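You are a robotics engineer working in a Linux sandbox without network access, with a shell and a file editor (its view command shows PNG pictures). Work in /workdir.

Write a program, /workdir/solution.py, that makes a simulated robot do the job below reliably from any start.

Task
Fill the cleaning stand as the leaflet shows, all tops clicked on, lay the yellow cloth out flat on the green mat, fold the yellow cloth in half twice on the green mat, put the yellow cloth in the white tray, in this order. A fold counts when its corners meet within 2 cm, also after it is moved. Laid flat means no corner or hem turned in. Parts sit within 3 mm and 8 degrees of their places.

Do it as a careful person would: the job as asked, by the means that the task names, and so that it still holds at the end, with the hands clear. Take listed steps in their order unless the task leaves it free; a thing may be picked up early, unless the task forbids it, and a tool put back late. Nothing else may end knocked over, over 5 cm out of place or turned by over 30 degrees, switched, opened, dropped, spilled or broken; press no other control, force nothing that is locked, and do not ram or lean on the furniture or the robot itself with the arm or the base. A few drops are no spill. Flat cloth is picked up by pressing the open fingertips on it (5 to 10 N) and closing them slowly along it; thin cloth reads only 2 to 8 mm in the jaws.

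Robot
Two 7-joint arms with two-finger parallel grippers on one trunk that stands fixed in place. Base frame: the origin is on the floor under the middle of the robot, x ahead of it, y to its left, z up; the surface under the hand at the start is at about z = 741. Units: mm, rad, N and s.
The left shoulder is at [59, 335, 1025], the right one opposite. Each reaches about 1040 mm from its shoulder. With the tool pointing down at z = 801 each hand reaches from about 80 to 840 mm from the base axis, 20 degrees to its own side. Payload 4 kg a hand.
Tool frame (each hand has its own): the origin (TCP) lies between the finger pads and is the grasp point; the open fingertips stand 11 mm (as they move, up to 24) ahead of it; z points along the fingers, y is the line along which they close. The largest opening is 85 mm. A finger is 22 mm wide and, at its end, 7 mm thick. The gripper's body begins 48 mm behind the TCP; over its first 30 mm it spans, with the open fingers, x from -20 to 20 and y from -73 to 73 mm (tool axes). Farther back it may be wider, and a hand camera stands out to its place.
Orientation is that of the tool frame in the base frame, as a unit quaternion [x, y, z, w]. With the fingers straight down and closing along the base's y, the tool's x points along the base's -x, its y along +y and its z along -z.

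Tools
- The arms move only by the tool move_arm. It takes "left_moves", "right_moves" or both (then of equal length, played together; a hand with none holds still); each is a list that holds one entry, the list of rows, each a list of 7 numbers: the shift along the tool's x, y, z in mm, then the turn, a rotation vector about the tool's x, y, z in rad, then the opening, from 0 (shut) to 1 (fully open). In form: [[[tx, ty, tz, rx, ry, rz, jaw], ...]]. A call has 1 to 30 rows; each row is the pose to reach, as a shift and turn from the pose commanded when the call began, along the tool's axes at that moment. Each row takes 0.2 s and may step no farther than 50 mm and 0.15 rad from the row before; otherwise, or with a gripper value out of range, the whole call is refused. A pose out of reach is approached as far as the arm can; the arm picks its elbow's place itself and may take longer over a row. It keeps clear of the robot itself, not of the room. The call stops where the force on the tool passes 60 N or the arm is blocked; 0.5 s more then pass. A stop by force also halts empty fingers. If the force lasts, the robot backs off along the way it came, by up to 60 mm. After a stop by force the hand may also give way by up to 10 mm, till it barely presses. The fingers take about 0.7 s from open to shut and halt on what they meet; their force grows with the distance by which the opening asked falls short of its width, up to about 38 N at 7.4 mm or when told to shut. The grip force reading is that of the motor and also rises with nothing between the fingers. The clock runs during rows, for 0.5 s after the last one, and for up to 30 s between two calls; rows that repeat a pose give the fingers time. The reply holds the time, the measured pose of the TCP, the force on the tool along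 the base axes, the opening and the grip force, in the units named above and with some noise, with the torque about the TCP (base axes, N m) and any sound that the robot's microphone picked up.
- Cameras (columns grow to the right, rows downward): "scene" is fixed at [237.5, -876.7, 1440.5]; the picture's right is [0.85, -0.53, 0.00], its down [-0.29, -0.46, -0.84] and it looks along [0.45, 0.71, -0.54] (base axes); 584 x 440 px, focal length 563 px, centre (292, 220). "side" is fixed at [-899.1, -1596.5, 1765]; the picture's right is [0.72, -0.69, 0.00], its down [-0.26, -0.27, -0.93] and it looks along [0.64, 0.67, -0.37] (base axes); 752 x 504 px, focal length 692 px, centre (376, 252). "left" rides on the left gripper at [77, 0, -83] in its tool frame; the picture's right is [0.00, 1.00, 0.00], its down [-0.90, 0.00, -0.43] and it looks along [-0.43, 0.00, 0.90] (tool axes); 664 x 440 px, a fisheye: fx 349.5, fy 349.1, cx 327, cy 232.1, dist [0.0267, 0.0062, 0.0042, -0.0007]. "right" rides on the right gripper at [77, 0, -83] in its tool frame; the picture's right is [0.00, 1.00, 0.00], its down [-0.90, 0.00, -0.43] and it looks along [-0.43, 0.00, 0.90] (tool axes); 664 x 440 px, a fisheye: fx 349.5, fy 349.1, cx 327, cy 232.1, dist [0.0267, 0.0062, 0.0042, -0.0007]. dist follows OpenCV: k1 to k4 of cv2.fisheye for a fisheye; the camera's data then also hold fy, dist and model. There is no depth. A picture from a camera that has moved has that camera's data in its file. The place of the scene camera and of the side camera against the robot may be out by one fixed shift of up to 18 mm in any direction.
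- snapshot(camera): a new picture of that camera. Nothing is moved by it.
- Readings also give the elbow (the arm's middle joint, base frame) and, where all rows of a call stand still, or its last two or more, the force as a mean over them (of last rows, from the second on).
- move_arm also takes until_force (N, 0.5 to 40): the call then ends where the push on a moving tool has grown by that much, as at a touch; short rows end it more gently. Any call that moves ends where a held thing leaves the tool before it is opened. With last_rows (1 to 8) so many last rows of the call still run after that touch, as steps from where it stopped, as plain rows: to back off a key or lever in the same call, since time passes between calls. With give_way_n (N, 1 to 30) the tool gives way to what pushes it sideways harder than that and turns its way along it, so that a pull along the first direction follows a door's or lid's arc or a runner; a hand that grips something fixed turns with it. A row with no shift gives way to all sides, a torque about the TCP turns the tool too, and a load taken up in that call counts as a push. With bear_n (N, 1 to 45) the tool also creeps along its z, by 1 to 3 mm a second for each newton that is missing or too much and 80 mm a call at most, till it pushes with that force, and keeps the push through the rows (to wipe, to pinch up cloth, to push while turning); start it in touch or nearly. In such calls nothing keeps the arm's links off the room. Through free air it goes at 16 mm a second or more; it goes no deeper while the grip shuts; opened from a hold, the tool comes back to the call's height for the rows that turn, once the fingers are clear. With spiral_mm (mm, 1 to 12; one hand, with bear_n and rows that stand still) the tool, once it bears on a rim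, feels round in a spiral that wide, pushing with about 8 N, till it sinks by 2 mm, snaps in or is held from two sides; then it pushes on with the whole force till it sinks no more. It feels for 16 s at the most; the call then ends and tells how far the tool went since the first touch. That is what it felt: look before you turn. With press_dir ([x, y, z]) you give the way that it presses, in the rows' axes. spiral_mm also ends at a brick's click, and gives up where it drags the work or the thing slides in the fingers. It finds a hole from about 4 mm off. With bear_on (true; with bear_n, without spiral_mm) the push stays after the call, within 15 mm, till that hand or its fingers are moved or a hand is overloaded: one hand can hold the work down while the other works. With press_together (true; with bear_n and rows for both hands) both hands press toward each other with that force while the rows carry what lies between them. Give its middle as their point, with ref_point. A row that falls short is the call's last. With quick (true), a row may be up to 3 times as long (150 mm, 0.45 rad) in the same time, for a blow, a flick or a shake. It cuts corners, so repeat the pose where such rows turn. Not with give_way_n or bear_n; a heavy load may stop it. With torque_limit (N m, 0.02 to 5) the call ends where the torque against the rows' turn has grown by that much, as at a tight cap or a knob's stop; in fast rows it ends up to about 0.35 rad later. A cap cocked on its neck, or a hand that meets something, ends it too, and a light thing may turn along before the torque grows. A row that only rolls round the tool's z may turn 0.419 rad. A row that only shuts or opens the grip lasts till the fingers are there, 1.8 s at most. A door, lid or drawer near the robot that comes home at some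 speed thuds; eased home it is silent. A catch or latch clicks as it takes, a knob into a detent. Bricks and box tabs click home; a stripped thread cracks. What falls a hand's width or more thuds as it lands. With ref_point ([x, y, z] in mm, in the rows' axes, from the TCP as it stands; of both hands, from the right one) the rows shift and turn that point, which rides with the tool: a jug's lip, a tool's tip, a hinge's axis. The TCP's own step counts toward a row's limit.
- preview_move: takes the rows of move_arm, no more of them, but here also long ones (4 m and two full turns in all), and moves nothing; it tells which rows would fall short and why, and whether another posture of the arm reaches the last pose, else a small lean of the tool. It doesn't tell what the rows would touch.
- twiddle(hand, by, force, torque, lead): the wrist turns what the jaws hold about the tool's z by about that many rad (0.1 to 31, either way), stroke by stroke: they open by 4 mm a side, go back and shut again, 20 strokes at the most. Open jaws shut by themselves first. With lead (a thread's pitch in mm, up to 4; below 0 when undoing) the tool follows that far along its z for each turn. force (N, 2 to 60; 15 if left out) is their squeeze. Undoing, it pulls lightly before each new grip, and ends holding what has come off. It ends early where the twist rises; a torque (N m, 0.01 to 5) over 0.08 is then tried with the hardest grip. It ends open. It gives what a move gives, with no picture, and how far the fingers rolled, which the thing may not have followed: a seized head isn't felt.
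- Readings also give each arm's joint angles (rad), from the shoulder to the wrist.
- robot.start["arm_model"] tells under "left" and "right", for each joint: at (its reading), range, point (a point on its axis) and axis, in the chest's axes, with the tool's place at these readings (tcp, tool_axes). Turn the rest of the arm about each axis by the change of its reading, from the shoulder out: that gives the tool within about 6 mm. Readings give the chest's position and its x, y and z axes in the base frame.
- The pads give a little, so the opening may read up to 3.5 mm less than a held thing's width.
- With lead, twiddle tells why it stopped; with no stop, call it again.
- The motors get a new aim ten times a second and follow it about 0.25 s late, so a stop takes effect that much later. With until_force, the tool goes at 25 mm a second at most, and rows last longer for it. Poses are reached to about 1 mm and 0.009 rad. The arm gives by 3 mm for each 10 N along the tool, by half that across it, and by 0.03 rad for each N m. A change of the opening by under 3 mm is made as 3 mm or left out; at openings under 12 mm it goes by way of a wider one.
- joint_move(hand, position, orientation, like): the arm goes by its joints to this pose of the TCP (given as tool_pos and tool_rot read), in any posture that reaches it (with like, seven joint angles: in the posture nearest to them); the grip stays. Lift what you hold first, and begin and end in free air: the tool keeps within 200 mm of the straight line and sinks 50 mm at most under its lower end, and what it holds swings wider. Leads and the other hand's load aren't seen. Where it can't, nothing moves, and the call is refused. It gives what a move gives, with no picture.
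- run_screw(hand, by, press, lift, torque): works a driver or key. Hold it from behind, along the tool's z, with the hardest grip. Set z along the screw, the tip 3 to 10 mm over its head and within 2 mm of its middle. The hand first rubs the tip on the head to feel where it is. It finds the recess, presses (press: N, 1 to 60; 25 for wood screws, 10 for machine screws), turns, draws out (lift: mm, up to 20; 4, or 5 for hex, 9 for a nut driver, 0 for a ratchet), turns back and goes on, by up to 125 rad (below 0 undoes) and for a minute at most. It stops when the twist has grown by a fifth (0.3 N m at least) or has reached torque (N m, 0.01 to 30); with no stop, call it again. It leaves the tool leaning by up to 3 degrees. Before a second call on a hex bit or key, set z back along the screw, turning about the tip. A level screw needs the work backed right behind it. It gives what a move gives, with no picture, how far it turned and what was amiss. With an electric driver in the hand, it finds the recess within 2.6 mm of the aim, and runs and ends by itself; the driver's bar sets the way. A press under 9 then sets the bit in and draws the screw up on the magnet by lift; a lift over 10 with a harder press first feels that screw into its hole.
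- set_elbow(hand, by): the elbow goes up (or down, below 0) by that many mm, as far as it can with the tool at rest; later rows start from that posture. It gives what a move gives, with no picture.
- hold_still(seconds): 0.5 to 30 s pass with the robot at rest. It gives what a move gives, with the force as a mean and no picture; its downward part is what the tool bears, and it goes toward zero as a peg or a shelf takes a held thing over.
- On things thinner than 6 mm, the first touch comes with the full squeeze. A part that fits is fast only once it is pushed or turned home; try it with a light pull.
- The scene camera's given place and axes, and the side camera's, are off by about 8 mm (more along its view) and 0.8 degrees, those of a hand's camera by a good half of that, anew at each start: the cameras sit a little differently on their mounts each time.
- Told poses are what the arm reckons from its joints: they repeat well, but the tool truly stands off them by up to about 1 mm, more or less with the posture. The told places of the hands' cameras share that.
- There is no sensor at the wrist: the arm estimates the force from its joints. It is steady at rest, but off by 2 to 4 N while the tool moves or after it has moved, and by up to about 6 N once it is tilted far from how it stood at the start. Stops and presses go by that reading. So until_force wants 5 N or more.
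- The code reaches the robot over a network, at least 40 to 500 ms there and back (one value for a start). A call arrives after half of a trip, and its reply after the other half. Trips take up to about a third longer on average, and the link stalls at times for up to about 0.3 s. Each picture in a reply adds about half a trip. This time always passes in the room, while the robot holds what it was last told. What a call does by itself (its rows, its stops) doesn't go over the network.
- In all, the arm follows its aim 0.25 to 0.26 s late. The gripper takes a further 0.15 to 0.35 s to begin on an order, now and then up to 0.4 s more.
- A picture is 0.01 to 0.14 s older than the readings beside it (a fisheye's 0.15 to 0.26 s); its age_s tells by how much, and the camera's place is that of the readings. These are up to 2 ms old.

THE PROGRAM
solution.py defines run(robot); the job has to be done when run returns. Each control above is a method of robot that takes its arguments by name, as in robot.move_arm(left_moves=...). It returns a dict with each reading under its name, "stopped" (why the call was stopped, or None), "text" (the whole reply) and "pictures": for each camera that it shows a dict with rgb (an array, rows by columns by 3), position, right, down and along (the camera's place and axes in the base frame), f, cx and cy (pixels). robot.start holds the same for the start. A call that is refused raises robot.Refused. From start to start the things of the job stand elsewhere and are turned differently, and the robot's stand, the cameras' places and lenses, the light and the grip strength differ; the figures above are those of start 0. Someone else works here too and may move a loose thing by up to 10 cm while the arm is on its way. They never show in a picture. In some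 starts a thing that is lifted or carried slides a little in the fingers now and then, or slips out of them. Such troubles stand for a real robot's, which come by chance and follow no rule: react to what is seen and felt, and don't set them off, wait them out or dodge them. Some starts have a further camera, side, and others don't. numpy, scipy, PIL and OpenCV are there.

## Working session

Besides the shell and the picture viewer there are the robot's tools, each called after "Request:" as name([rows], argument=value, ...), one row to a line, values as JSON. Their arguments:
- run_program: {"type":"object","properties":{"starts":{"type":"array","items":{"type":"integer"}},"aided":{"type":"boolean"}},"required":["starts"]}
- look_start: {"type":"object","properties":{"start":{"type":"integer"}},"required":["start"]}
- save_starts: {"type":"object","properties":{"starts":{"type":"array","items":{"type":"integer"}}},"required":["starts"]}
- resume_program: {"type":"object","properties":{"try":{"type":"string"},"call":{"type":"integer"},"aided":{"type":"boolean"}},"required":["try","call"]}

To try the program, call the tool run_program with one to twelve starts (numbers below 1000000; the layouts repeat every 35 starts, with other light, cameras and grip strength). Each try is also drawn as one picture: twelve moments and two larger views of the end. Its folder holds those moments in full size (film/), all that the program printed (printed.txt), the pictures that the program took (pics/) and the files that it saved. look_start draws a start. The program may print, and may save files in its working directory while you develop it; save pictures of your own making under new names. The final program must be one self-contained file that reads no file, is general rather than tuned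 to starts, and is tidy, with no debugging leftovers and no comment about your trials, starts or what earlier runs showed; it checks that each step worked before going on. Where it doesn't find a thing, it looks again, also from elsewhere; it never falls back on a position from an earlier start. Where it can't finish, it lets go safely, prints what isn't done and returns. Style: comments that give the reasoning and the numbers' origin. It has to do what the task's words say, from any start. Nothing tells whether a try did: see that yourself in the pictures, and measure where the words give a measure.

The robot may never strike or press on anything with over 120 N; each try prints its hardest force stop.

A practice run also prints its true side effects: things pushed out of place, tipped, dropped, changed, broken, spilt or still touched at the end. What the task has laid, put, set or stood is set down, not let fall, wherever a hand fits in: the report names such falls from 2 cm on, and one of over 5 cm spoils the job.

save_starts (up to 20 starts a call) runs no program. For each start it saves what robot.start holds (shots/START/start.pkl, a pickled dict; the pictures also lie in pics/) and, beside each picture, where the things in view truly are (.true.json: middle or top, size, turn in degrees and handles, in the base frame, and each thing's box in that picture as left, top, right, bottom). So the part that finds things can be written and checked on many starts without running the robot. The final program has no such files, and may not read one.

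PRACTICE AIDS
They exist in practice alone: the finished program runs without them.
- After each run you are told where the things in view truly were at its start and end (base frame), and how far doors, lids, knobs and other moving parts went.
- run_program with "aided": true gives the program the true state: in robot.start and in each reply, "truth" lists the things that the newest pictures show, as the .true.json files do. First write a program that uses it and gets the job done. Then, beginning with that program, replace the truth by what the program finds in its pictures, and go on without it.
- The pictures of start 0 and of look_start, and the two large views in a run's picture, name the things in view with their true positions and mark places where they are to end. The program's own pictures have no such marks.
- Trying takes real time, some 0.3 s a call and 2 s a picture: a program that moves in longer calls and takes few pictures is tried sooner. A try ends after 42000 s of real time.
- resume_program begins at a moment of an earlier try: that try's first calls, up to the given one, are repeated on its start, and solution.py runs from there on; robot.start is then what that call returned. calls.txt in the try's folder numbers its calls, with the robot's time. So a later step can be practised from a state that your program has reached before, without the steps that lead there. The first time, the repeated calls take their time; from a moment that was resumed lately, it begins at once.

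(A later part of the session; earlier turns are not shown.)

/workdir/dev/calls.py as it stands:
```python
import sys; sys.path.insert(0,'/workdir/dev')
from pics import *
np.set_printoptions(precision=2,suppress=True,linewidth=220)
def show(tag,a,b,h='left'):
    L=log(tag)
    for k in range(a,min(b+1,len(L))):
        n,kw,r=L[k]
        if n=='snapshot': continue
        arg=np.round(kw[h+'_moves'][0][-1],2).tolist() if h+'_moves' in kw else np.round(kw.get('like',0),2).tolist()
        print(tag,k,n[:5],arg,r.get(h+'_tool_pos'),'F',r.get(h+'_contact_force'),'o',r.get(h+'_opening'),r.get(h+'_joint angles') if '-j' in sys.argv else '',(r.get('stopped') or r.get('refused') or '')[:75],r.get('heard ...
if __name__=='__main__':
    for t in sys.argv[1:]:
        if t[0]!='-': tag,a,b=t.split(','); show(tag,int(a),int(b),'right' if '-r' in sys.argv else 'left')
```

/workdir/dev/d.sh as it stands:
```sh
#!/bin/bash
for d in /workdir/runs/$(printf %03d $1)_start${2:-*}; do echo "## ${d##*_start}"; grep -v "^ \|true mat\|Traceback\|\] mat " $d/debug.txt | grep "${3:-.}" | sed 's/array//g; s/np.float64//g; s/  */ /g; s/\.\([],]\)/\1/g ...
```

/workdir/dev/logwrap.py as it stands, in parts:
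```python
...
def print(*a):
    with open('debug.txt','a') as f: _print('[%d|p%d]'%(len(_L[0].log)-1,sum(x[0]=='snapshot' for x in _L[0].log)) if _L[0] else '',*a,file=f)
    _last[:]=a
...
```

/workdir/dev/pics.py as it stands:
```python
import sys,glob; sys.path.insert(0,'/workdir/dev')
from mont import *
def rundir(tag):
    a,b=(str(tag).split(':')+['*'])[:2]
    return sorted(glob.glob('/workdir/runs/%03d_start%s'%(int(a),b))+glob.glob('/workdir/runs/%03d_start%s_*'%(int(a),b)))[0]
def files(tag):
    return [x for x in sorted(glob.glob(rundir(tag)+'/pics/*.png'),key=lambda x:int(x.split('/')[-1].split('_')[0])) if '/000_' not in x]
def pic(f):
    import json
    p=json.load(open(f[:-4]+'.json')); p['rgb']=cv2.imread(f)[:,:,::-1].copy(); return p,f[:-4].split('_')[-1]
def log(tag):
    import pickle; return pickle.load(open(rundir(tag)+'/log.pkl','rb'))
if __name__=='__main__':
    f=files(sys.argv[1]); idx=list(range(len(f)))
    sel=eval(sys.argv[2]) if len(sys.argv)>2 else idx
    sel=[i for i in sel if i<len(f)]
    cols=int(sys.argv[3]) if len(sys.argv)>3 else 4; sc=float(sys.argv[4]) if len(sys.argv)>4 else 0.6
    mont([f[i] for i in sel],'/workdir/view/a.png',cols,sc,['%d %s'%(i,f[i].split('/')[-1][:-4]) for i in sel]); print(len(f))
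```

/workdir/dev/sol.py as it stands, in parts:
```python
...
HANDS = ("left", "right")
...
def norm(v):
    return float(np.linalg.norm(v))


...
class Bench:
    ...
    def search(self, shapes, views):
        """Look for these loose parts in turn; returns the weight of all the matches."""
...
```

```bash
cd /workdir/dev && python3 calls.py 74:76,486,498 -j | cut -c1-330; python3 - <<'EOF'
from t_cal import *
L=log('74:76')
for k in (491,492,493,494,495,496,497): print(k,L[k][0],L[k][2].get('stopped'), L[k][2].get('heard'))
L=log('74:64')
for k,x in enumerate(L):
    if x[2].get('stopped') and 'held' in x[2]['stopped'] and k>440: print(k,x[2]['stopped'])
EOF
cd ..; dev/d.sh 74 '*' 'faces\|tighten\|flipped\|CLOTH shut\|CLOTH opened' 150 | grep -v "^\[.*\] flipped"
```

```text
74:76 486 move_ [1.21, -76.37, 107.21, 0.37, -0.0, 0.0, 0.71] [314.9, 19.5, 741.5] F [1.5, 0.7, -0.8] o 60.5 [0.3, 1.279, 0.178, 2.431, -1.988, 1.468, 2.051]  
74:76 489 move_ [-0.06, 9.61, -24.7, 0.0, 0.0, 0.0, 0.04] [313.4, 36.6, 761.0] F [1.6, 0.7, -0.8] o 3.2 [0.262, 1.225, 0.218, 2.478, -1.925, 1.463, 2.058]  
74:76 491 move_ [281.86, 14.06, -10.5, 0.02, -0.38, 3.11, 0.04] [325.6, 34.8, 802.4] F [2.0, 1.0, -0.7] o 3.2 [0.18, 1.127, 0.171, 2.471, -1.838, 1.421, 1.588] stopped in row 4 (right hand): the held thing left the tool; the commanded  
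74:76 492 move_ [-0.29, -26.39, 11.81, 0.05, 0.01, 0.28, 0.04] [315.0, 32.8, 775.1] F [1.8, 0.9, -0.9] o 3.2 [0.241, 1.194, 0.195, 2.48, -1.902, 1.447, 1.92]  
74:76 493 move_ [0.0, 0.0, 0.0, 0.0, 0.0, 0.0, 0.53] [315.4, 32.8, 775.7] F [1.4, 0.5, -0.8] o 45.2 [0.241, 1.192, 0.197, 2.48, -1.902, 1.445, 1.916]  
74:76 494 move_ [-15.61, 130.72, -108.44, -0.0, -0.0, 0.0, 0.53] [309.9, 26.6, 776.5] F [2.1, 0.0, -0.6] o 45.2 [-0.387, 1.342, -0.618, 2.459, -2.229, 0.648, 2.409] stopped in row 1 (left hand): the arm was blocked (upper arm on something o 
74:76 495 move_ 0 [309.8, 26.6, 776.5] F [2.2, -0.2, -0.4] o 45.2 [-0.387, 1.342, -0.618, 2.459, -2.229, 0.646, 2.407]  
74:76 496 move_ 0 [309.8, 26.6, 776.5] F [2.1, -0.2, -0.8] o 45.2 [-0.387, 1.342, -0.618, 2.459, -2.229, 0.646, 2.407]  
74:76 497 joint [2.76, 0.16, 2.8, 2.05, -0.06, 1.25, 0.06] [266.4, 49.8, 718.3] F [0.0, -0.2, -1.6] o 45.2 [0.26, 1.082, 0.052, 2.417, -1.871, 0.93, 2.496] stopped (left hand): the force on the tool passed its limit at 61 N (the re 
74:76 498 joint [2.76, 0.16, 2.8, 2.05, -0.06, 1.25, 0.06] [300.2, 300.0, 1030.2] F [-0.7, -0.2, 0.6] o 41.9 [2.588, 0.18, 2.665, 2.051, -0.087, 1.251, 0.11]  
491 move_arm stopped in row 4 (right hand): the held thing left the tool; the commanded pose is now the measured one None
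492 move_arm None None
493 move_arm None None
494 move_arm stopped in row 1 (left hand): the arm was blocked (upper arm on something outside); the commanded pose is now the measured one None
495 move_arm None None
496 move_arm None None
497 joint_move stopped (left hand): the force on the tool passed its limit at 61 N (the readings are from after the stop); the commanded pose is now the measured one None
517 stopped in row 8 (right hand): the held thing left the tool; the commanded pose is now the measured one
542 stopped in row 3 (right hand): the held thing left the tool; the commanded pose is now the measured one
544 stopped in row 3 (left hand): the held thing left the tool; the commanded pose is now the measured one
## 62
[484|p110] faces [(3.2, 1.6), (3.2, 1.7)]
[485|p111] CLOTH shut [[24, 40, 0], [-270, 35, 12], [-271, 40, 16], [25, 42, 3]] 0.5 t 1096.6
[486|p111] tighten left 3.0 3.2 1.5
[487|p111] tighten right 3.0 3.2 2.0
[488|p111] tighten left 2.5 3.2 1.6
[489|p111] tighten right 2.5 3.2 2.3
[490|p111] tighten left 2.0 2.9 3.2
[491|p111] tighten right 2.0 2.4 23.4
[493|p112] CLOTH flipped [[25, 40, 1], [25, 34, 31], [19, 41, 35], [26, 42, 3]] 0.25 t 1113.2
[496|p114] CLOTH opened [[24, 39, 1], [15, 35, 38], [14, 39, 38], [26, 42, 3]] 0.26 t 1115.8
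## 63
[621|p145] faces [(2.9, 14.4), (2.9, 9.4)]
[622|p146] CLOTH shut [[-270, 33, 14], [-271, 37, 17], [21, 38, 4], [24, 43, 2]] 0.5 t 1536.3
[624|p147] CLOTH flipped [[25, 35, 33], [18, 40, 35], [21, 38, 4], [24, 43, 2]] 0.26 t 1543.1
[627|p149] CLOTH opened [[18, 37, 40], [17, 38, 38], [21, 38, 4], [24, 43, 2]] 0.26 t 1546.0
## 64
[510|p119] faces [(3.0, 2.5), (4.2, 0.3)]
[511|p120] CLOTH shut [[22, 40, 1], [-270, 33, 13], [-269, 36, 17], [26, 41, 2]] 0.5 t 1060.1
[512|p120] tighten left 3.0 3.0 1.8
[513|p120] tighten right 3.0 4.2 0.2
[514|p120] tighten left 2.5 3.0 1.7
[515|p120] tighten right 2.5 2.3 30.5
[516|p120] tighten left 2.0 2.7 6.1
[540|p123] faces [(3.4, 1.0), (2.3, 34.6)]
[541|p124] CLOTH shut [[22, 40, 1], [-268, 43, 14], [-266, 45, 16], [25, 41, 2]] 0.52 t 1139.1
[542|p124] tighten left 3.0 3.4 0.8
[543|p124] tighten right 3.0 3.4 0.9
[544|p124] tighten left 2.5 2.7 4.2
[545|p124] tighten right 2.5 3.0 3.5
[547|p125] CLOTH flipped [[22, 40, 1], [22, 33, 31], [14, 37, 33], [25, 42, 2]] 0.25 t 1152.1
[550|p127] CLOTH opened [[22, 40, 1], [16, 31, 40], [12, 35, 38], [25, 41, 2]] 0.25 t 1154.3
## 67
[580|p133] faces [(3.1, 3.3), (2.8, 7.1)]
[581|p134] CLOTH shut [[-274, 34, 15], [-272, 30, 12], [23, 42, 2], [22, 43, 4]] 0.5 t 1403.8
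[582|p134] tighten left 3.0 3.1 3.7
[584|p135] CLOTH flipped [[22, 38, 33], [27, 32, 30], [22, 43, 2], [23, 44, 7]] 0.25 t 1412.1
[587|p137] CLOTH opened [[21, 35, 38], [16, 31, 41], [22, 43, 2], [22, 43, 5]] 0.26 t 1415.1
## 68
[654|p156] faces [(2.6, 16.9), (2.6, 6.5)]
[655|p157] CLOTH shut [[25, 39, 4], [-268, 44, 18], [-259, 26, 8], [18, 41, 1]] 0.49 t 1479.2
[657|p158] CLOTH flipped [[25, 39, 4], [21, 41, 38], [19, 24, 23], [18, 41, 1]] 0.25 t 1485.6
[660|p160] CLOTH opened [[25, 39, 4], [17, 39, 40], [17, 24, 42], [18, 41, 1]] 0.25 t 1488.0
## 69
[488|p114] faces [(3.1, 1.7), (3.1, 3.2)]
[489|p115] CLOTH shut [[23, 40, 1], [-270, 31, 12], [-272, 35, 15], [24, 43, 3]] 0.5 t 1214.1
[490|p115] tighten left 3.0 3.1 2.1
[491|p115] tighten right 3.0 3.1 3.8
[492|p115] tighten left 2.5 3.1 2.4
[493|p115] tighten left 2.0 2.7 6.5
[495|p116] CLOTH flipped [[23, 40, 1], [25, 31, 29], [19, 36, 32], [24, 43, 3]] 0.25 t 1227.7
[498|p118] CLOTH opened [[23, 40, 1], [18, 31, 41], [14, 34, 40], [24, 43, 2]] 0.25 t 1230.8
## 70
[538|p126] faces [(3.7, 0.9), (2.8, 3.0)]
[539|p127] CLOTH shut [[20, 40, 1], [-271, 30, 11], [-271, 36, 16], [24, 43, 3]] 0.5 t 1204.7
[540|p127] tighten left 3.0 3.7 0.7
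[541|p127] tighten right 3.0 2.8 3.6
[542|p127] tighten left 2.5 3.1 2.7
[543|p127] tighten left 2.0 2.8 6.9
[544|p127] tighten right 2.5 2.8 3.3
[545|p127] tighten right 2.0 2.8 2.9
[547|p128] CLOTH flipped [[20, 40, 1], [25, 31, 28], [18, 38, 33], [24, 43, 2]] 0.24 t 1220.0
[550|p130] CLOTH opened [[20, 40, 1], [21, 30, 41], [16, 34, 41], [24, 44, 3]] 0.25 t 1222.6
## 71
[523|p115] faces [(3.2, 2.4), (2.3, 40.8)]
[524|p116] CLOTH shut [[27, 41, 3], [-266, 39, 17], [-270, 32, 13], [24, 42, 1]] 0.5 t 1332.2
[525|p116] tighten left 3.0 3.2 2.6
[526|p116] tighten right 3.0 5.2 1.8
[527|p116] tighten left 2.5 3.2 2.8
[528|p116] tighten left 2.0 2.9 4.7
[530|p117] CLOTH flipped [[27, 41, 3], [13, 38, 36], [24, 31, 31], [24, 42, 1]] 0.25 t 1345.9
[533|p119] CLOTH opened [[27, 41, 3], [10, 37, 39], [18, 24, 41], [24, 42, 1]] 0.25 t 1349.2
## 76
[489|p114] faces [(3.2, 18.3), (2.3, 42.0)]
[490|p115] CLOTH shut [[20, 41, 1], [-266, 26, 10], [-270, 41, 20], [23, 43, 3]] 0.51 t 1131.2
## 77
[518|p121] faces [(2.8, 18.4), (3.2, 3.6)]
[519|p122] CLOTH shut [[20, 41, 2], [-268, 36, 14], [-269, 41, 18], [25, 44, 5]] 0.51 t 1286.2
[521|p123] CLOTH flipped [[20, 41, 2], [23, 35, 34], [16, 41, 37], [26, 44, 6]] 0.25 t 1293.2
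[524|p125] CLOTH opened [[20, 41, 2], [15, 35, 40], [14, 39, 41], [26, 45, 6]] 0.26 t 1296.2
## 78
[547|p123] faces [(3.2, 3.8), (2.9, 3.4)]
[548|p124] CLOTH shut [[24, 41, 3], [-269, 33, 15], [-272, 38, 19], [26, 43, 4]] 0.52 t 1311.1
[549|p124] tighten right 3.0 2.9 3.1
[550|p124] tighten right 2.5 2.9 3.5
[552|p125] CLOTH flipped [[24, 41, 3], [26, 39, 33], [20, 44, 37], [26, 43, 4]] 0.25 t 1321.2
[555|p127] CLOTH opened [[24, 41, 3], [17, 38, 43], [16, 41, 43], [26, 43, 4]] 0.25 t 1324.4
## 95
[466|p104] faces [(2.6, 25.9), (2.6, 13.8)]
[467|p105] CLOTH shut [[22, 40, 2], [-265, 26, 10], [-269, 40, 17], [20, 43, 3]] 0.5 t 983.2
[469|p106] CLOTH flipped [[22, 40, 2], [12, 28, 27], [12, 41, 38], [20, 43, 3]] 0.26 t 989.6
[472|p108] CLOTH opened [[22, 40, 2], [1, 32, 40], [6, 38, 43], [20, 43, 3]] 0.26 t 992.0
[888|p229] faces [(2.6, 19.6), (3.3, 2.4)]
[889|p230] CLOTH shut [[22, 38, 0], [20, 42, 3], [-268, 41, 19], [-248, 26, 10]] 0.49 t 2038.3
[890|p230] tighten right 3.0 3.3 2.0
[891|p230] tighten right 2.5 3.3 2.2
[892|p230] tighten right 2.0 2.6 8.4
[894|p231] CLOTH flipped [[22, 38, 0], [20, 42, 2], [10, 40, 38], [-3, 26, 27]] 0.25 t 2049.4
[897|p233] CLOTH opened [[22, 38, 0], [20, 42, 2], [7, 36, 41], [-6, 23, 34]] 0.25 t 2051.8
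```

```bash
cd /workdir/dev && cat > t_jaw.py <<'EOF'
from t_cal import *
import re,glob
for run in sys.argv[1:]:
  for d in sorted(glob.glob('/workdir/runs/%03d_start*'%int(run))):
    r,s=re.findall(r'(\d+)_start(\d+)',d)[0]; tag='%d:%s'%(int(r),s); L=log(tag)
    for l in open(d+'/debug.txt'):
        if '] faces' not in l: continue
        n=int(re.match(r'\[(\d+)',l)[1])
        for h in HANDS:
            o=[]; k=n
            while True:
                f,kw,st=L[k]
                if f=='move_arm':
                    a=kw.get(h+'_moves'); 
                    if k>n and a and a[0][-1][6]*85>10: break
                    t0=[x[2]['time_s'] for x in L[:k] if 'time_s' in x[2]][-1]
                    o.append(('[%.1f%s]'%(a[0][-1][6]*85,' arc' if len(a[0])>20 else ' %.1fs'%(st['time_s']-t0) if k==n else '') if a else '')+'%.1f:%.0f'%(st[h+'_opening'],st[h+'_gripper_force'])+('!' if st['stopped'] and h+' hand' in st['stopped'] else ''))
                k+=1
            print(tag,h[0],' '.join(o))
EOF
python3 t_jaw.py 74 69
```

```text
74:62 l [3.0 3.8s]3.2:2 [3.0]3.2:2 3.2:2 [2.5]3.2:2 3.2:1 [2.0]2.9:3 2.9:4 [2.0 arc]2.9:4
74:62 r [3.0 3.8s]3.2:2 3.2:2 [3.0]3.2:2 3.2:2 [2.5]3.2:2 3.2:2 [2.0]2.4:23 [2.0 arc]2.9:4
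74:63 l [3.0 4.2s]2.9:14 [3.0 arc]2.9:14
74:63 r [3.0 4.2s]2.9:9 [3.0 arc]2.9:10
74:64 l [3.0 3.8s]3.0:2 [3.0]3.0:2 3.0:2 [2.5]3.0:2 3.0:2 [2.0]2.7:6 [2.0 arc]2.7:6 [2.0]2.7:6
74:64 r [3.0 3.8s]4.2:0 4.2:0 [3.0]4.2:0 4.2:0 [2.5]2.3:30 2.3:36 [2.5 arc]3.0:0! [2.5]3.0:0 3.0:0 3.0:0
74:64 l [3.0 3.8s]3.4:1 [3.0]3.4:1 3.4:1 [2.5]2.7:4! 2.7:4 [2.5 arc]2.7:4
74:64 r [3.0 3.8s]2.3:35 4.2:0! [3.0]3.4:1 3.4:1 [2.5]3.0:4 [2.5 arc]3.0:4
74:67 l [3.0 4.9s]3.1:3 [3.0]3.1:4 [3.0 arc]3.1:3
74:67 r [3.0 4.9s]2.8:7 2.8:7 [3.0 arc]2.8:7
74:68 l [3.0 3.3s]2.6:17 [3.0 arc]2.6:16
74:68 r [3.0 3.3s]2.6:6 [3.0 arc]2.6:6
74:69 l [3.0 5.0s]3.1:2 [3.0]3.1:2 3.1:2 [2.5]3.1:2 [2.0]2.7:6 [2.0 arc]2.7:6
74:69 r [3.0 5.0s]3.1:3 3.1:3 [3.0]3.1:4 3.1:4 3.1:4 [3.0 arc]2.7:3
74:70 l [3.0 4.2s]3.7:1 [3.0]3.7:1 3.7:1 [2.5]3.1:3 [2.0]2.8:7 2.8:6 2.8:7 [2.0 arc]2.8:6
74:70 r [3.0 4.2s]2.8:3 2.8:3 [3.0]2.8:4 2.8:4 2.8:3 [2.5]2.8:3 [2.0]2.8:3 [2.0 arc]2.8:3
74:71 l [3.0 5.5s]3.2:2 [3.0]3.2:3 3.2:2 [2.5]3.2:3 [2.0]2.9:5 [2.0 arc]2.9:4
74:71 r [3.0 5.5s]2.3:41 4.0:1! [3.0]5.2:2! 3.2:4 3.2:4 [3.0 arc]2.9:3
74:76 l [3.0 4.2s]3.2:18 [3.0 arc]3.2:18 [3.0]3.2:19
74:76 r [3.0 4.2s]2.3:42 [3.0 arc]3.6:0! [3.0]3.6:0 3.6:0 3.6:0
74:77 l [3.0 4.4s]2.8:18 [3.0 arc]2.3:18
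74:77 r [3.0 4.4s]3.2:4 [3.0 arc]3.2:3
74:78 l [3.0 4.4s]3.2:4 3.2:4 3.2:4 [3.0 arc]3.2:4
74:78 r [3.0 4.4s]2.9:3 [3.0]2.9:3 [2.5]2.9:4 [2.5 arc]2.9:3
74:95 l [3.0 3.4s]2.6:26 [3.0 arc]2.6:26
74:95 r [3.0 3.4s]2.6:14 [3.0 arc]2.6:14
74:95 l [3.0 3.3s]2.6:20 2.6:20 2.6:20 2.6:19 [3.0 arc]2.3:19
74:95 r [3.0 3.3s]3.3:2 [3.0]3.3:2 [2.5]3.3:2 [2.0]2.6:8 [2.0 arc]2.6:8
69:49 l [3.0 4.2s]3.2:4 [3.0 arc]2.9:4
69:49 r [3.0 4.2s]2.9:4 [3.0 arc]2.9:5
69:50 l [3.0 3.6s]3.1:3 [3.0 arc]3.1:2
69:50 r [3.0 3.6s]3.1:4 [3.0 arc]2.7:4
69:51 l [3.0 3.1s]3.3:2 [3.0 arc]3.3:2
69:51 r [3.0 3.1s]2.2:14 [3.0 arc]2.2:14
69:52 l [3.0 3.3s]2.9:12 [3.0 arc]2.9:12
69:52 r [3.0 3.3s]2.9:3 [3.0 arc]2.9:3
69:53 l [3.0 4.0s]3.3:5
69:53 r [3.0 4.0s]3.5:0 3.5:0 3.5:1 3.5:0
69:53 l [3.0 3.8s]3.3:3 [3.0 arc]3.3:3
69:53 r [3.0 3.8s]2.9:5 [3.0 arc]2.9:4
69:54 l [3.0 4.7s]3.2:2 [3.0 arc]3.2:3
69:54 r [3.0 4.7s]3.2:1 [3.0 arc]3.2:1
69:55 l [3.0 4.1s]2.7:14 [3.0 arc]2.7:13
69:55 r [3.0 4.1s]2.7:6 [3.0 arc]2.7:5
69:56 l [3.0 3.6s]4.0:1!
69:56 r [3.0 3.6s]12.4:0 3.2:1 3.2:1
69:56 l [3.0 3.8s]3.6:2
69:56 r [3.0 3.8s]3.6:0! 3.2:3 3.2:2
69:56 l [3.0 3.7s]3.6:1! [3.0 arc]3.2:2
69:56 r [3.0 3.7s]2.9:12 [3.0 arc]2.9:12
69:57 l [3.0 3.6s]2.4:21 [3.0 arc]2.4:21
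69:57 r [3.0 3.6s]2.4:18 [3.0 arc]2.4:18
69:58 l [3.0 3.7s]2.8:9 [3.0 arc]2.8:8
69:58 r [3.0 3.7s]2.8:11 [3.0 arc]2.4:10
69:59 l [3.0 3.9s]3.6:1! [3.0 arc]1.9:0!
69:59 r [3.0 3.9s]2.4:15 [3.0 arc]3.1:1 3.1:0 3.1:1
69:59 l [3.0 4.0s]3.1:8! [3.0 arc]3.6:0
69:59 r [3.0 4.0s]2.4:19 [3.0 arc]2.4:18
69:60 l [3.0 4.8s]2.2:44
69:60 r [3.0 4.8s]4.1:0 4.1:0 4.1:0
69:60 l [3.0 4.9s]2.2:43 [3.0 arc]3.3:2!
69:60 r [3.0 4.9s]3.0:3 [3.0 arc]3.0:3 3.0:3 3.0:4
69:60 l [3.0 4.7s]2.2:45
69:60 r [3.0 4.7s]3.7:0 3.7:1 3.7:0
69:60 l [3.0 4.1s]3.0:16 [3.0 arc]2.2:15
69:60 r [3.0 4.1s]3.0:11 [3.0 arc]3.0:11
```

```bash
cd /workdir/dev && cat mp.py | head -30; grep -n "CLOTH  " ../runs/074_start95/debug.txt | cut -c1-130 | sed -n '5,6p;11,13p'; python3 mp.py 3 0.8 74:95,101,102,226,227 74:76,112 74:62,108
```

```text
import sys; sys.path.insert(0,'/workdir/dev')
from pics import *
# mp.py cols scale RUN:START,i,j,k ...
import os; os.system("rm -f /workdir/view/a.png")
F=[];N=[]
for a in sys.argv[3:]:
    t,*ix=a.split(','); f=files(t)
    for i in map(int,ix):
        if i<len(f): F.append(f[i]); N.append('%s %d'%(t,i%len(f)))
mont(F,'/workdir/view/a.png',int(sys.argv[1]),float(sys.argv[2]),N)
251:[457|p102] CLOTH  [[22, 40, 2], [-260, 33, -25], [-264, 40, -25], [20, 43, 3]] 0.49 t 954.2
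262:[487|p111] CLOTH  [[22, 40, 0], [15, 48, 11], [19, 56, 4], [21, 42, 1]] 0.27 t 1034.1
355:[879|p227] CLOTH  [[22, 38, 0], [20, 42, 2], [-262, 39, -25], [-254, 33, -28]] 0.49 t 2009.7
369:[912|p236] CLOTH  [[22, 38, 0], [22, 41, 6], [17, 51, 9], [3, 39, 16]] 0.26 t 2094.0
375:[920|p238] CLOTH  [[20, 39, 0], [20, 42, 6], [14, 49, 9], [-3, 36, 15]] 0.24 t 2110.6
```

View /workdir/view/a.png

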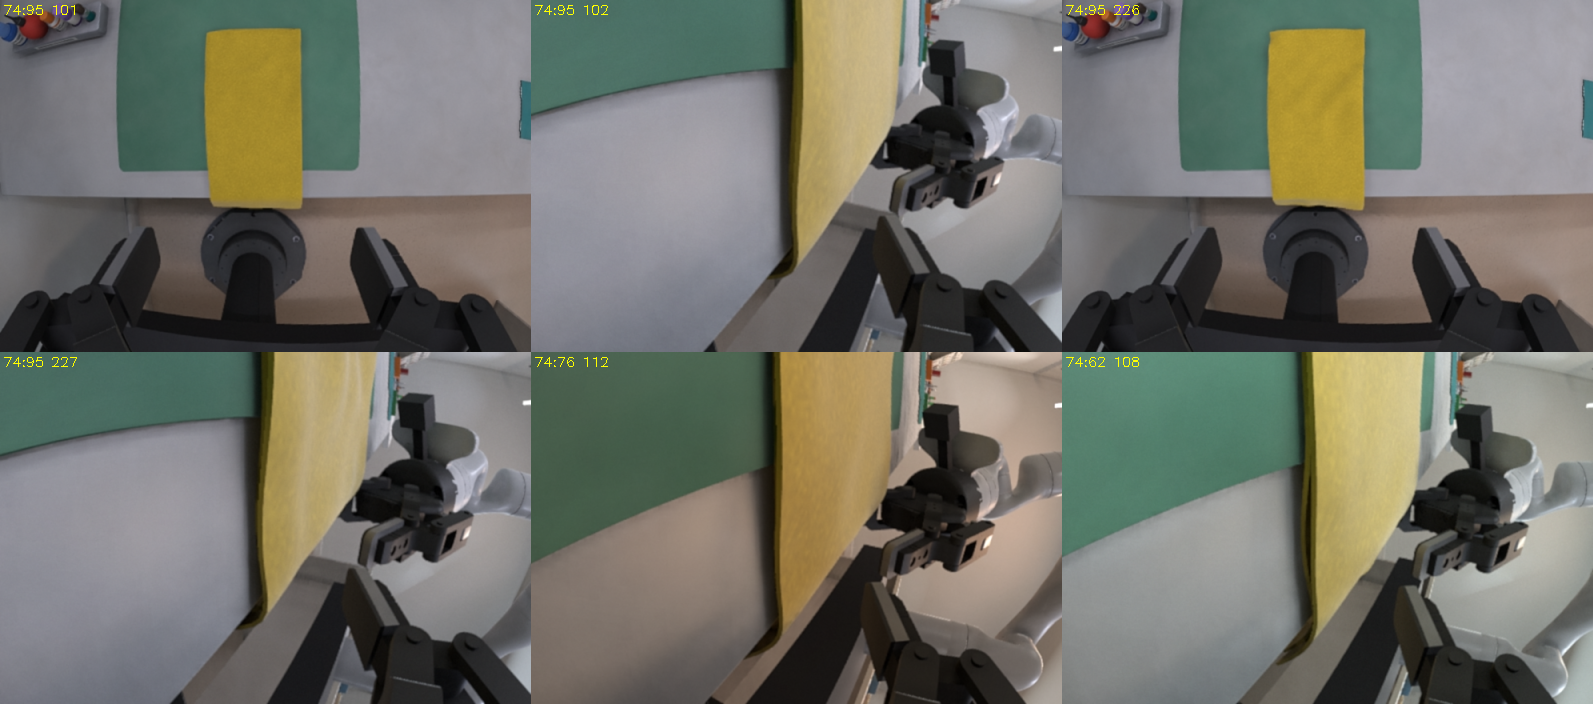

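```bash
cd /workdir/dev && cat > t_droop.py <<'EOF'
import re,glob,sys,ast,numpy as np
O=[]
for run in sys.argv[1:]:
  for d in sorted(glob.glob('/workdir/runs/%03d_start*'%int(run))):
    r,s=re.findall(r'(\d+)_start(\d+)',d)[0]; D=open(d+'/debug.txt').read().split('\n')
    C=lambda l:np.array(ast.literal_eval(re.search(r'\[\[.*\]\]',l).group()))
    for k,l in enumerate(D):
        if '] faces' not in l: continue
        j=max(i for i in range(k) if '] overhangs' in D[i]); oh=[float(x) for x in re.findall(r'\(([-\d.]+)\)',D[j])]
        c0=C(D[j-1]); c1=C(D[k+1]); near=np.argsort(c0[:,0])[:2]; near=near[np.argsort(c1[near,2])]; far=np.argsort(c0[:,0])[2:]; far=far[np.argsort(c0[far,2])]
        nx=[i for i in range(k,len(D)) if 'CLOTH  [' in D[i]]
        c2=C(D[nx[0]]) if nx else c0
        S=max(np.linalg.norm(a-b) for a in c2 for b in c2)
        O.append((c0[near,2].min(),'%s:%s oh %.0f/%.0f far %s near %s shut %s F%s end %s S%d'%(int(r),s,*oh,c0[far,0],c0[near].tolist(),c1[near].tolist(),re.findall(r'[\d.]+',l.split('faces')[1])[1],(c2[near]-c2[far[0]]).tolist() if S<99 else '',S)))
for _,o in sorted(O): print(o.replace(', ',' '))
EOF
python3 t_droop.py 69 74
```

```text
74:68 oh 29/25 far [18 25] near [[-261 31 -29] [-268 41 -11]] shut [[-259 26 8] [-268 44 18]] F16.9 end [[7 3 12] [6 10 0]] S14
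74:95 oh 31/30 far [22 20] near [[-254 33 -28] [-262 39 -25]] shut [[-248 26 10] [-268 41 19]] F19.6 end [[-19 1 16] [-5 13 9]] S24
74:76 oh 28/30 far [21 23] near [[-260 33 -25] [-268 38 -15]] shut [[-266 26 10] [-270 41 20]] F18.3 end  S291
74:95 oh 28/31 far [22 20] near [[-260 33 -25] [-264 40 -25]] shut [[-265 26 10] [-269 40 17]] F25.9 end [[-7 8 11] [-3 16 4]] S16
69:55 oh 25/30 far [24 23] near [[-265 30 -21] [-269 35 -14]] shut [[-273 29 10] [-271 35 15]] F13.7 end [[2 1 10] [1 5 2]] S10
74:67 oh 26/28 far [24 22] near [[-262 35 -21] [-265 38 -20]] shut [[-272 30 12] [-274 34 15]] F3.3 end [[1 4 8] [5 5 5]] S9
74:69 oh 29/28 far [23 25] near [[-262 35 -20] [-262 39 -20]] shut [[-270 31 12] [-272 35 15]] F1.7 end [[3 6 8] [3 9 6]] S11
74:78 oh 25/27 far [24 25] near [[-262 34 -19] [-264 40 -20]] shut [[-269 33 15] [-272 38 19]] F3.8 end [[2 13 5] [5 15 3]] S16
74:77 oh 27/28 far [20 25] near [[-263 35 -19] [-267 40 -14]] shut [[-268 36 14] [-269 41 18]] F18.4 end [[3 9 5] [4 12 2]] S12
69:49 oh 23/28 far [25 25] near [[-267 29 -18] [-266 39 -13]] shut [[-273 26 8] [-270 32 12]] F4.2 end [[5 -5 5] [3 1 3]] S8
69:53 oh 27/27 far [25 25] near [[-265 34 -18] [-266 40 -15]] shut [[-270 34 9] [-269 40 14]] F4.8 end  S291
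69:56 oh 24/27 far [25 14] near [[-262 31 -18] [-273 35 -8]] shut [[-269 29 11] [-273 32 14]] F1.5 end  S297
69:56 oh 25/28 far [25 14] near [[-261 31 -18] [-272 34 -8]] shut [[-272 25 10] [-275 28 13]] F1.3 end [[-1 -4 20] [1 1 16]] S20
69:56 oh 26/27 far [26 14] near [[-262 34 -18] [-273 37 -5]] shut [[-270 27 10] [-275 31 14]] F1.0 end  S298
74:63 oh 25/28 far [24 21] near [[-264 34 -18] [-269 37 -12]] shut [[-270 33 14] [-271 37 17]] F14.4 end [[1 5 6] [3 6 0]] S11
74:64 oh 26/27 far [22 26] near [[-265 35 -18] [-264 39 -15]] shut [[-270 33 13] [-269 36 17]] F2.5 end  S288
74:70 oh 27/28 far [20 25] near [[-265 33 -18] [-266 41 -18]] shut [[-271 30 11] [-271 36 16]] F0.9 end [[12 6 4] [13 9 1]] S15
69:53 oh 27/28 far [25 25] near [[-266 35 -17] [-265 40 -16]] shut [[-271 35 10] [-270 41 14]] F3.3 end [[-2 6 5] [-1 10 4]] S11
69:58 oh 23/30 far [20 23] near [[-273 26 -17] [-270 33 -7]] shut [[-278 25 7] [-272 31 11]] F8.9 end [[11 -8 6] [5 0 3]] S14
69:59 oh 22/26 far [24 26] near [[-265 33 -17] [-268 35 -9]] shut [[-270 31 9] [-270 33 13]] F7.9 end [[-36 -58 2] [-32 -76 4]] S82
69:59 oh 22/26 far [24 26] near [[-265 34 -16] [-268 38 -8]] shut [[-270 30 9] [-269 34 12]] F1.1 end  S294
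74:64 oh 28/27 far [22 25] near [[-263 46 -16] [-260 49 -13]] shut [[-268 43 14] [-266 45 16]] F1.0 end [[3 4 9] [3 5 8]] S10
69:50 oh 25/28 far [24 25] near [[-268 36 -15] [-268 38 -10]] shut [[-271 35 11] [-270 38 14]] F3.3 end [[3 2 5] [3 5 3]] S6
69:51 oh 25/27 far [26 26] near [[-263 37 -15] [-267 42 -11]] shut [[-266 36 11] [-269 41 15]] F2.3 end [[-4 3 6] [1 7 4]] S8
69:60 oh 23/25 far [26 23] near [[-265 32 -15] [-269 36 -12]] shut [[-269 31 13] [-271 34 16]] F44.8 end  S295
74:62 oh 27/27 far [24 25] near [[-266 35 -15] [-268 41 -14]] shut [[-270 35 12] [-271 40 16]] F1.6 end [[1 6 6] [2 11 4]] S11
74:71 oh 27/27 far [24 27] near [[-267 33 -15] [-267 40 -7]] shut [[-270 32 13] [-266 39 17]] F2.4 end [[1 2 5] [-2 9 1]] S11
69:60 oh 22/25 far [26 23] near [[-266 33 -14] [-270 40 -11]] shut [[-269 31 11] [-272 36 16]] F44.3 end  S296
69:60 oh 23/25 far [26 23] near [[-266 33 -14] [-270 40 -12]] shut [[-269 31 12] [-272 36 16]] F43.1 end  S295
69:52 oh 22/27 far [28 26] near [[-266 36 -13] [-265 38 -12]] shut [[-269 36 12] [-269 39 15]] F12.4 end [[1 4 7] [0 8 5]] S9
69:54 oh 22/24 far [25 28] near [[-263 40 -10] [-265 41 -11]] shut [[-265 39 12] [-268 41 15]] F2.2 end [[4 8 7] [7 8 6]] S13
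69:60 oh 23/26 far [33 22] near [[-261 39 -10] [-272 37 -3]] shut [[-263 38 14] [-271 38 15]] F15.7 end [[-13 20 6] [-4 17 -2]] S24
69:57 oh 27/24 far [28 19] near [[-266 41 -7] [-272 40 -9]] shut [[-266 40 12] [-273 40 13]] F21.3 end [[-4 10 4] [4 8 4]] S11
```

```bash
cd /workdir/dev && cat corn.py | head -20; python3 top.py 4 400 74:95,110,235 74:68,162 74:70,132 69:56,159 69:60,186 74:78,129 74:64,135
```

```text
from t_cal import *
# corn.py COLS RUN:START,i,k ... zoom on corner k (of four_corners) in picture i
sol.print=lambda *a:0
cols=int(sys.argv[1]); T=[]; S=260
for a in sys.argv[2:]:
    tag,i,k=a.split(','); R=load(tag); V=R.view(int(i)); P=Patch(V,R.mat); K=P.four_corners()[int(k)]; c=K.point+25*K.inward
    u,v=np.meshgrid(np.linspace(45,-45,S),np.linspace(45,-45,S)); g=c+np.dstack([v,u,0*u+1.5])
    im=np.ascontiguousarray(sample(V.rgb,V.project(R.mat.to_base(g)))[...,::-1])
    light=cv2.GaussianBlur(sample(np.log(V.value+0.05),V.project(R.mat.to_base(P.grid))),(0,0),1.0)
    d=ndimage.distance_transform_edt(P.mask); near=np.linalg.norm(P.grid-K.point,axis=2)
    z=light[(d>4)&(near<30)]; ref=np.median(light[(d>4)&(near<60)])
    cv2.putText(im,'%s %.2f %.2f'%(a,z.min()-ref,z.max()-ref),(3,14),0,0.45,(0,0,255),1); T.append(im)
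while len(T)%cols: T.append(0*T[0])
cv2.imwrite('/workdir/view/a.png',np.vstack([np.hstack(T[k:k+cols]) for k in range(0,len(T),cols)]))
```

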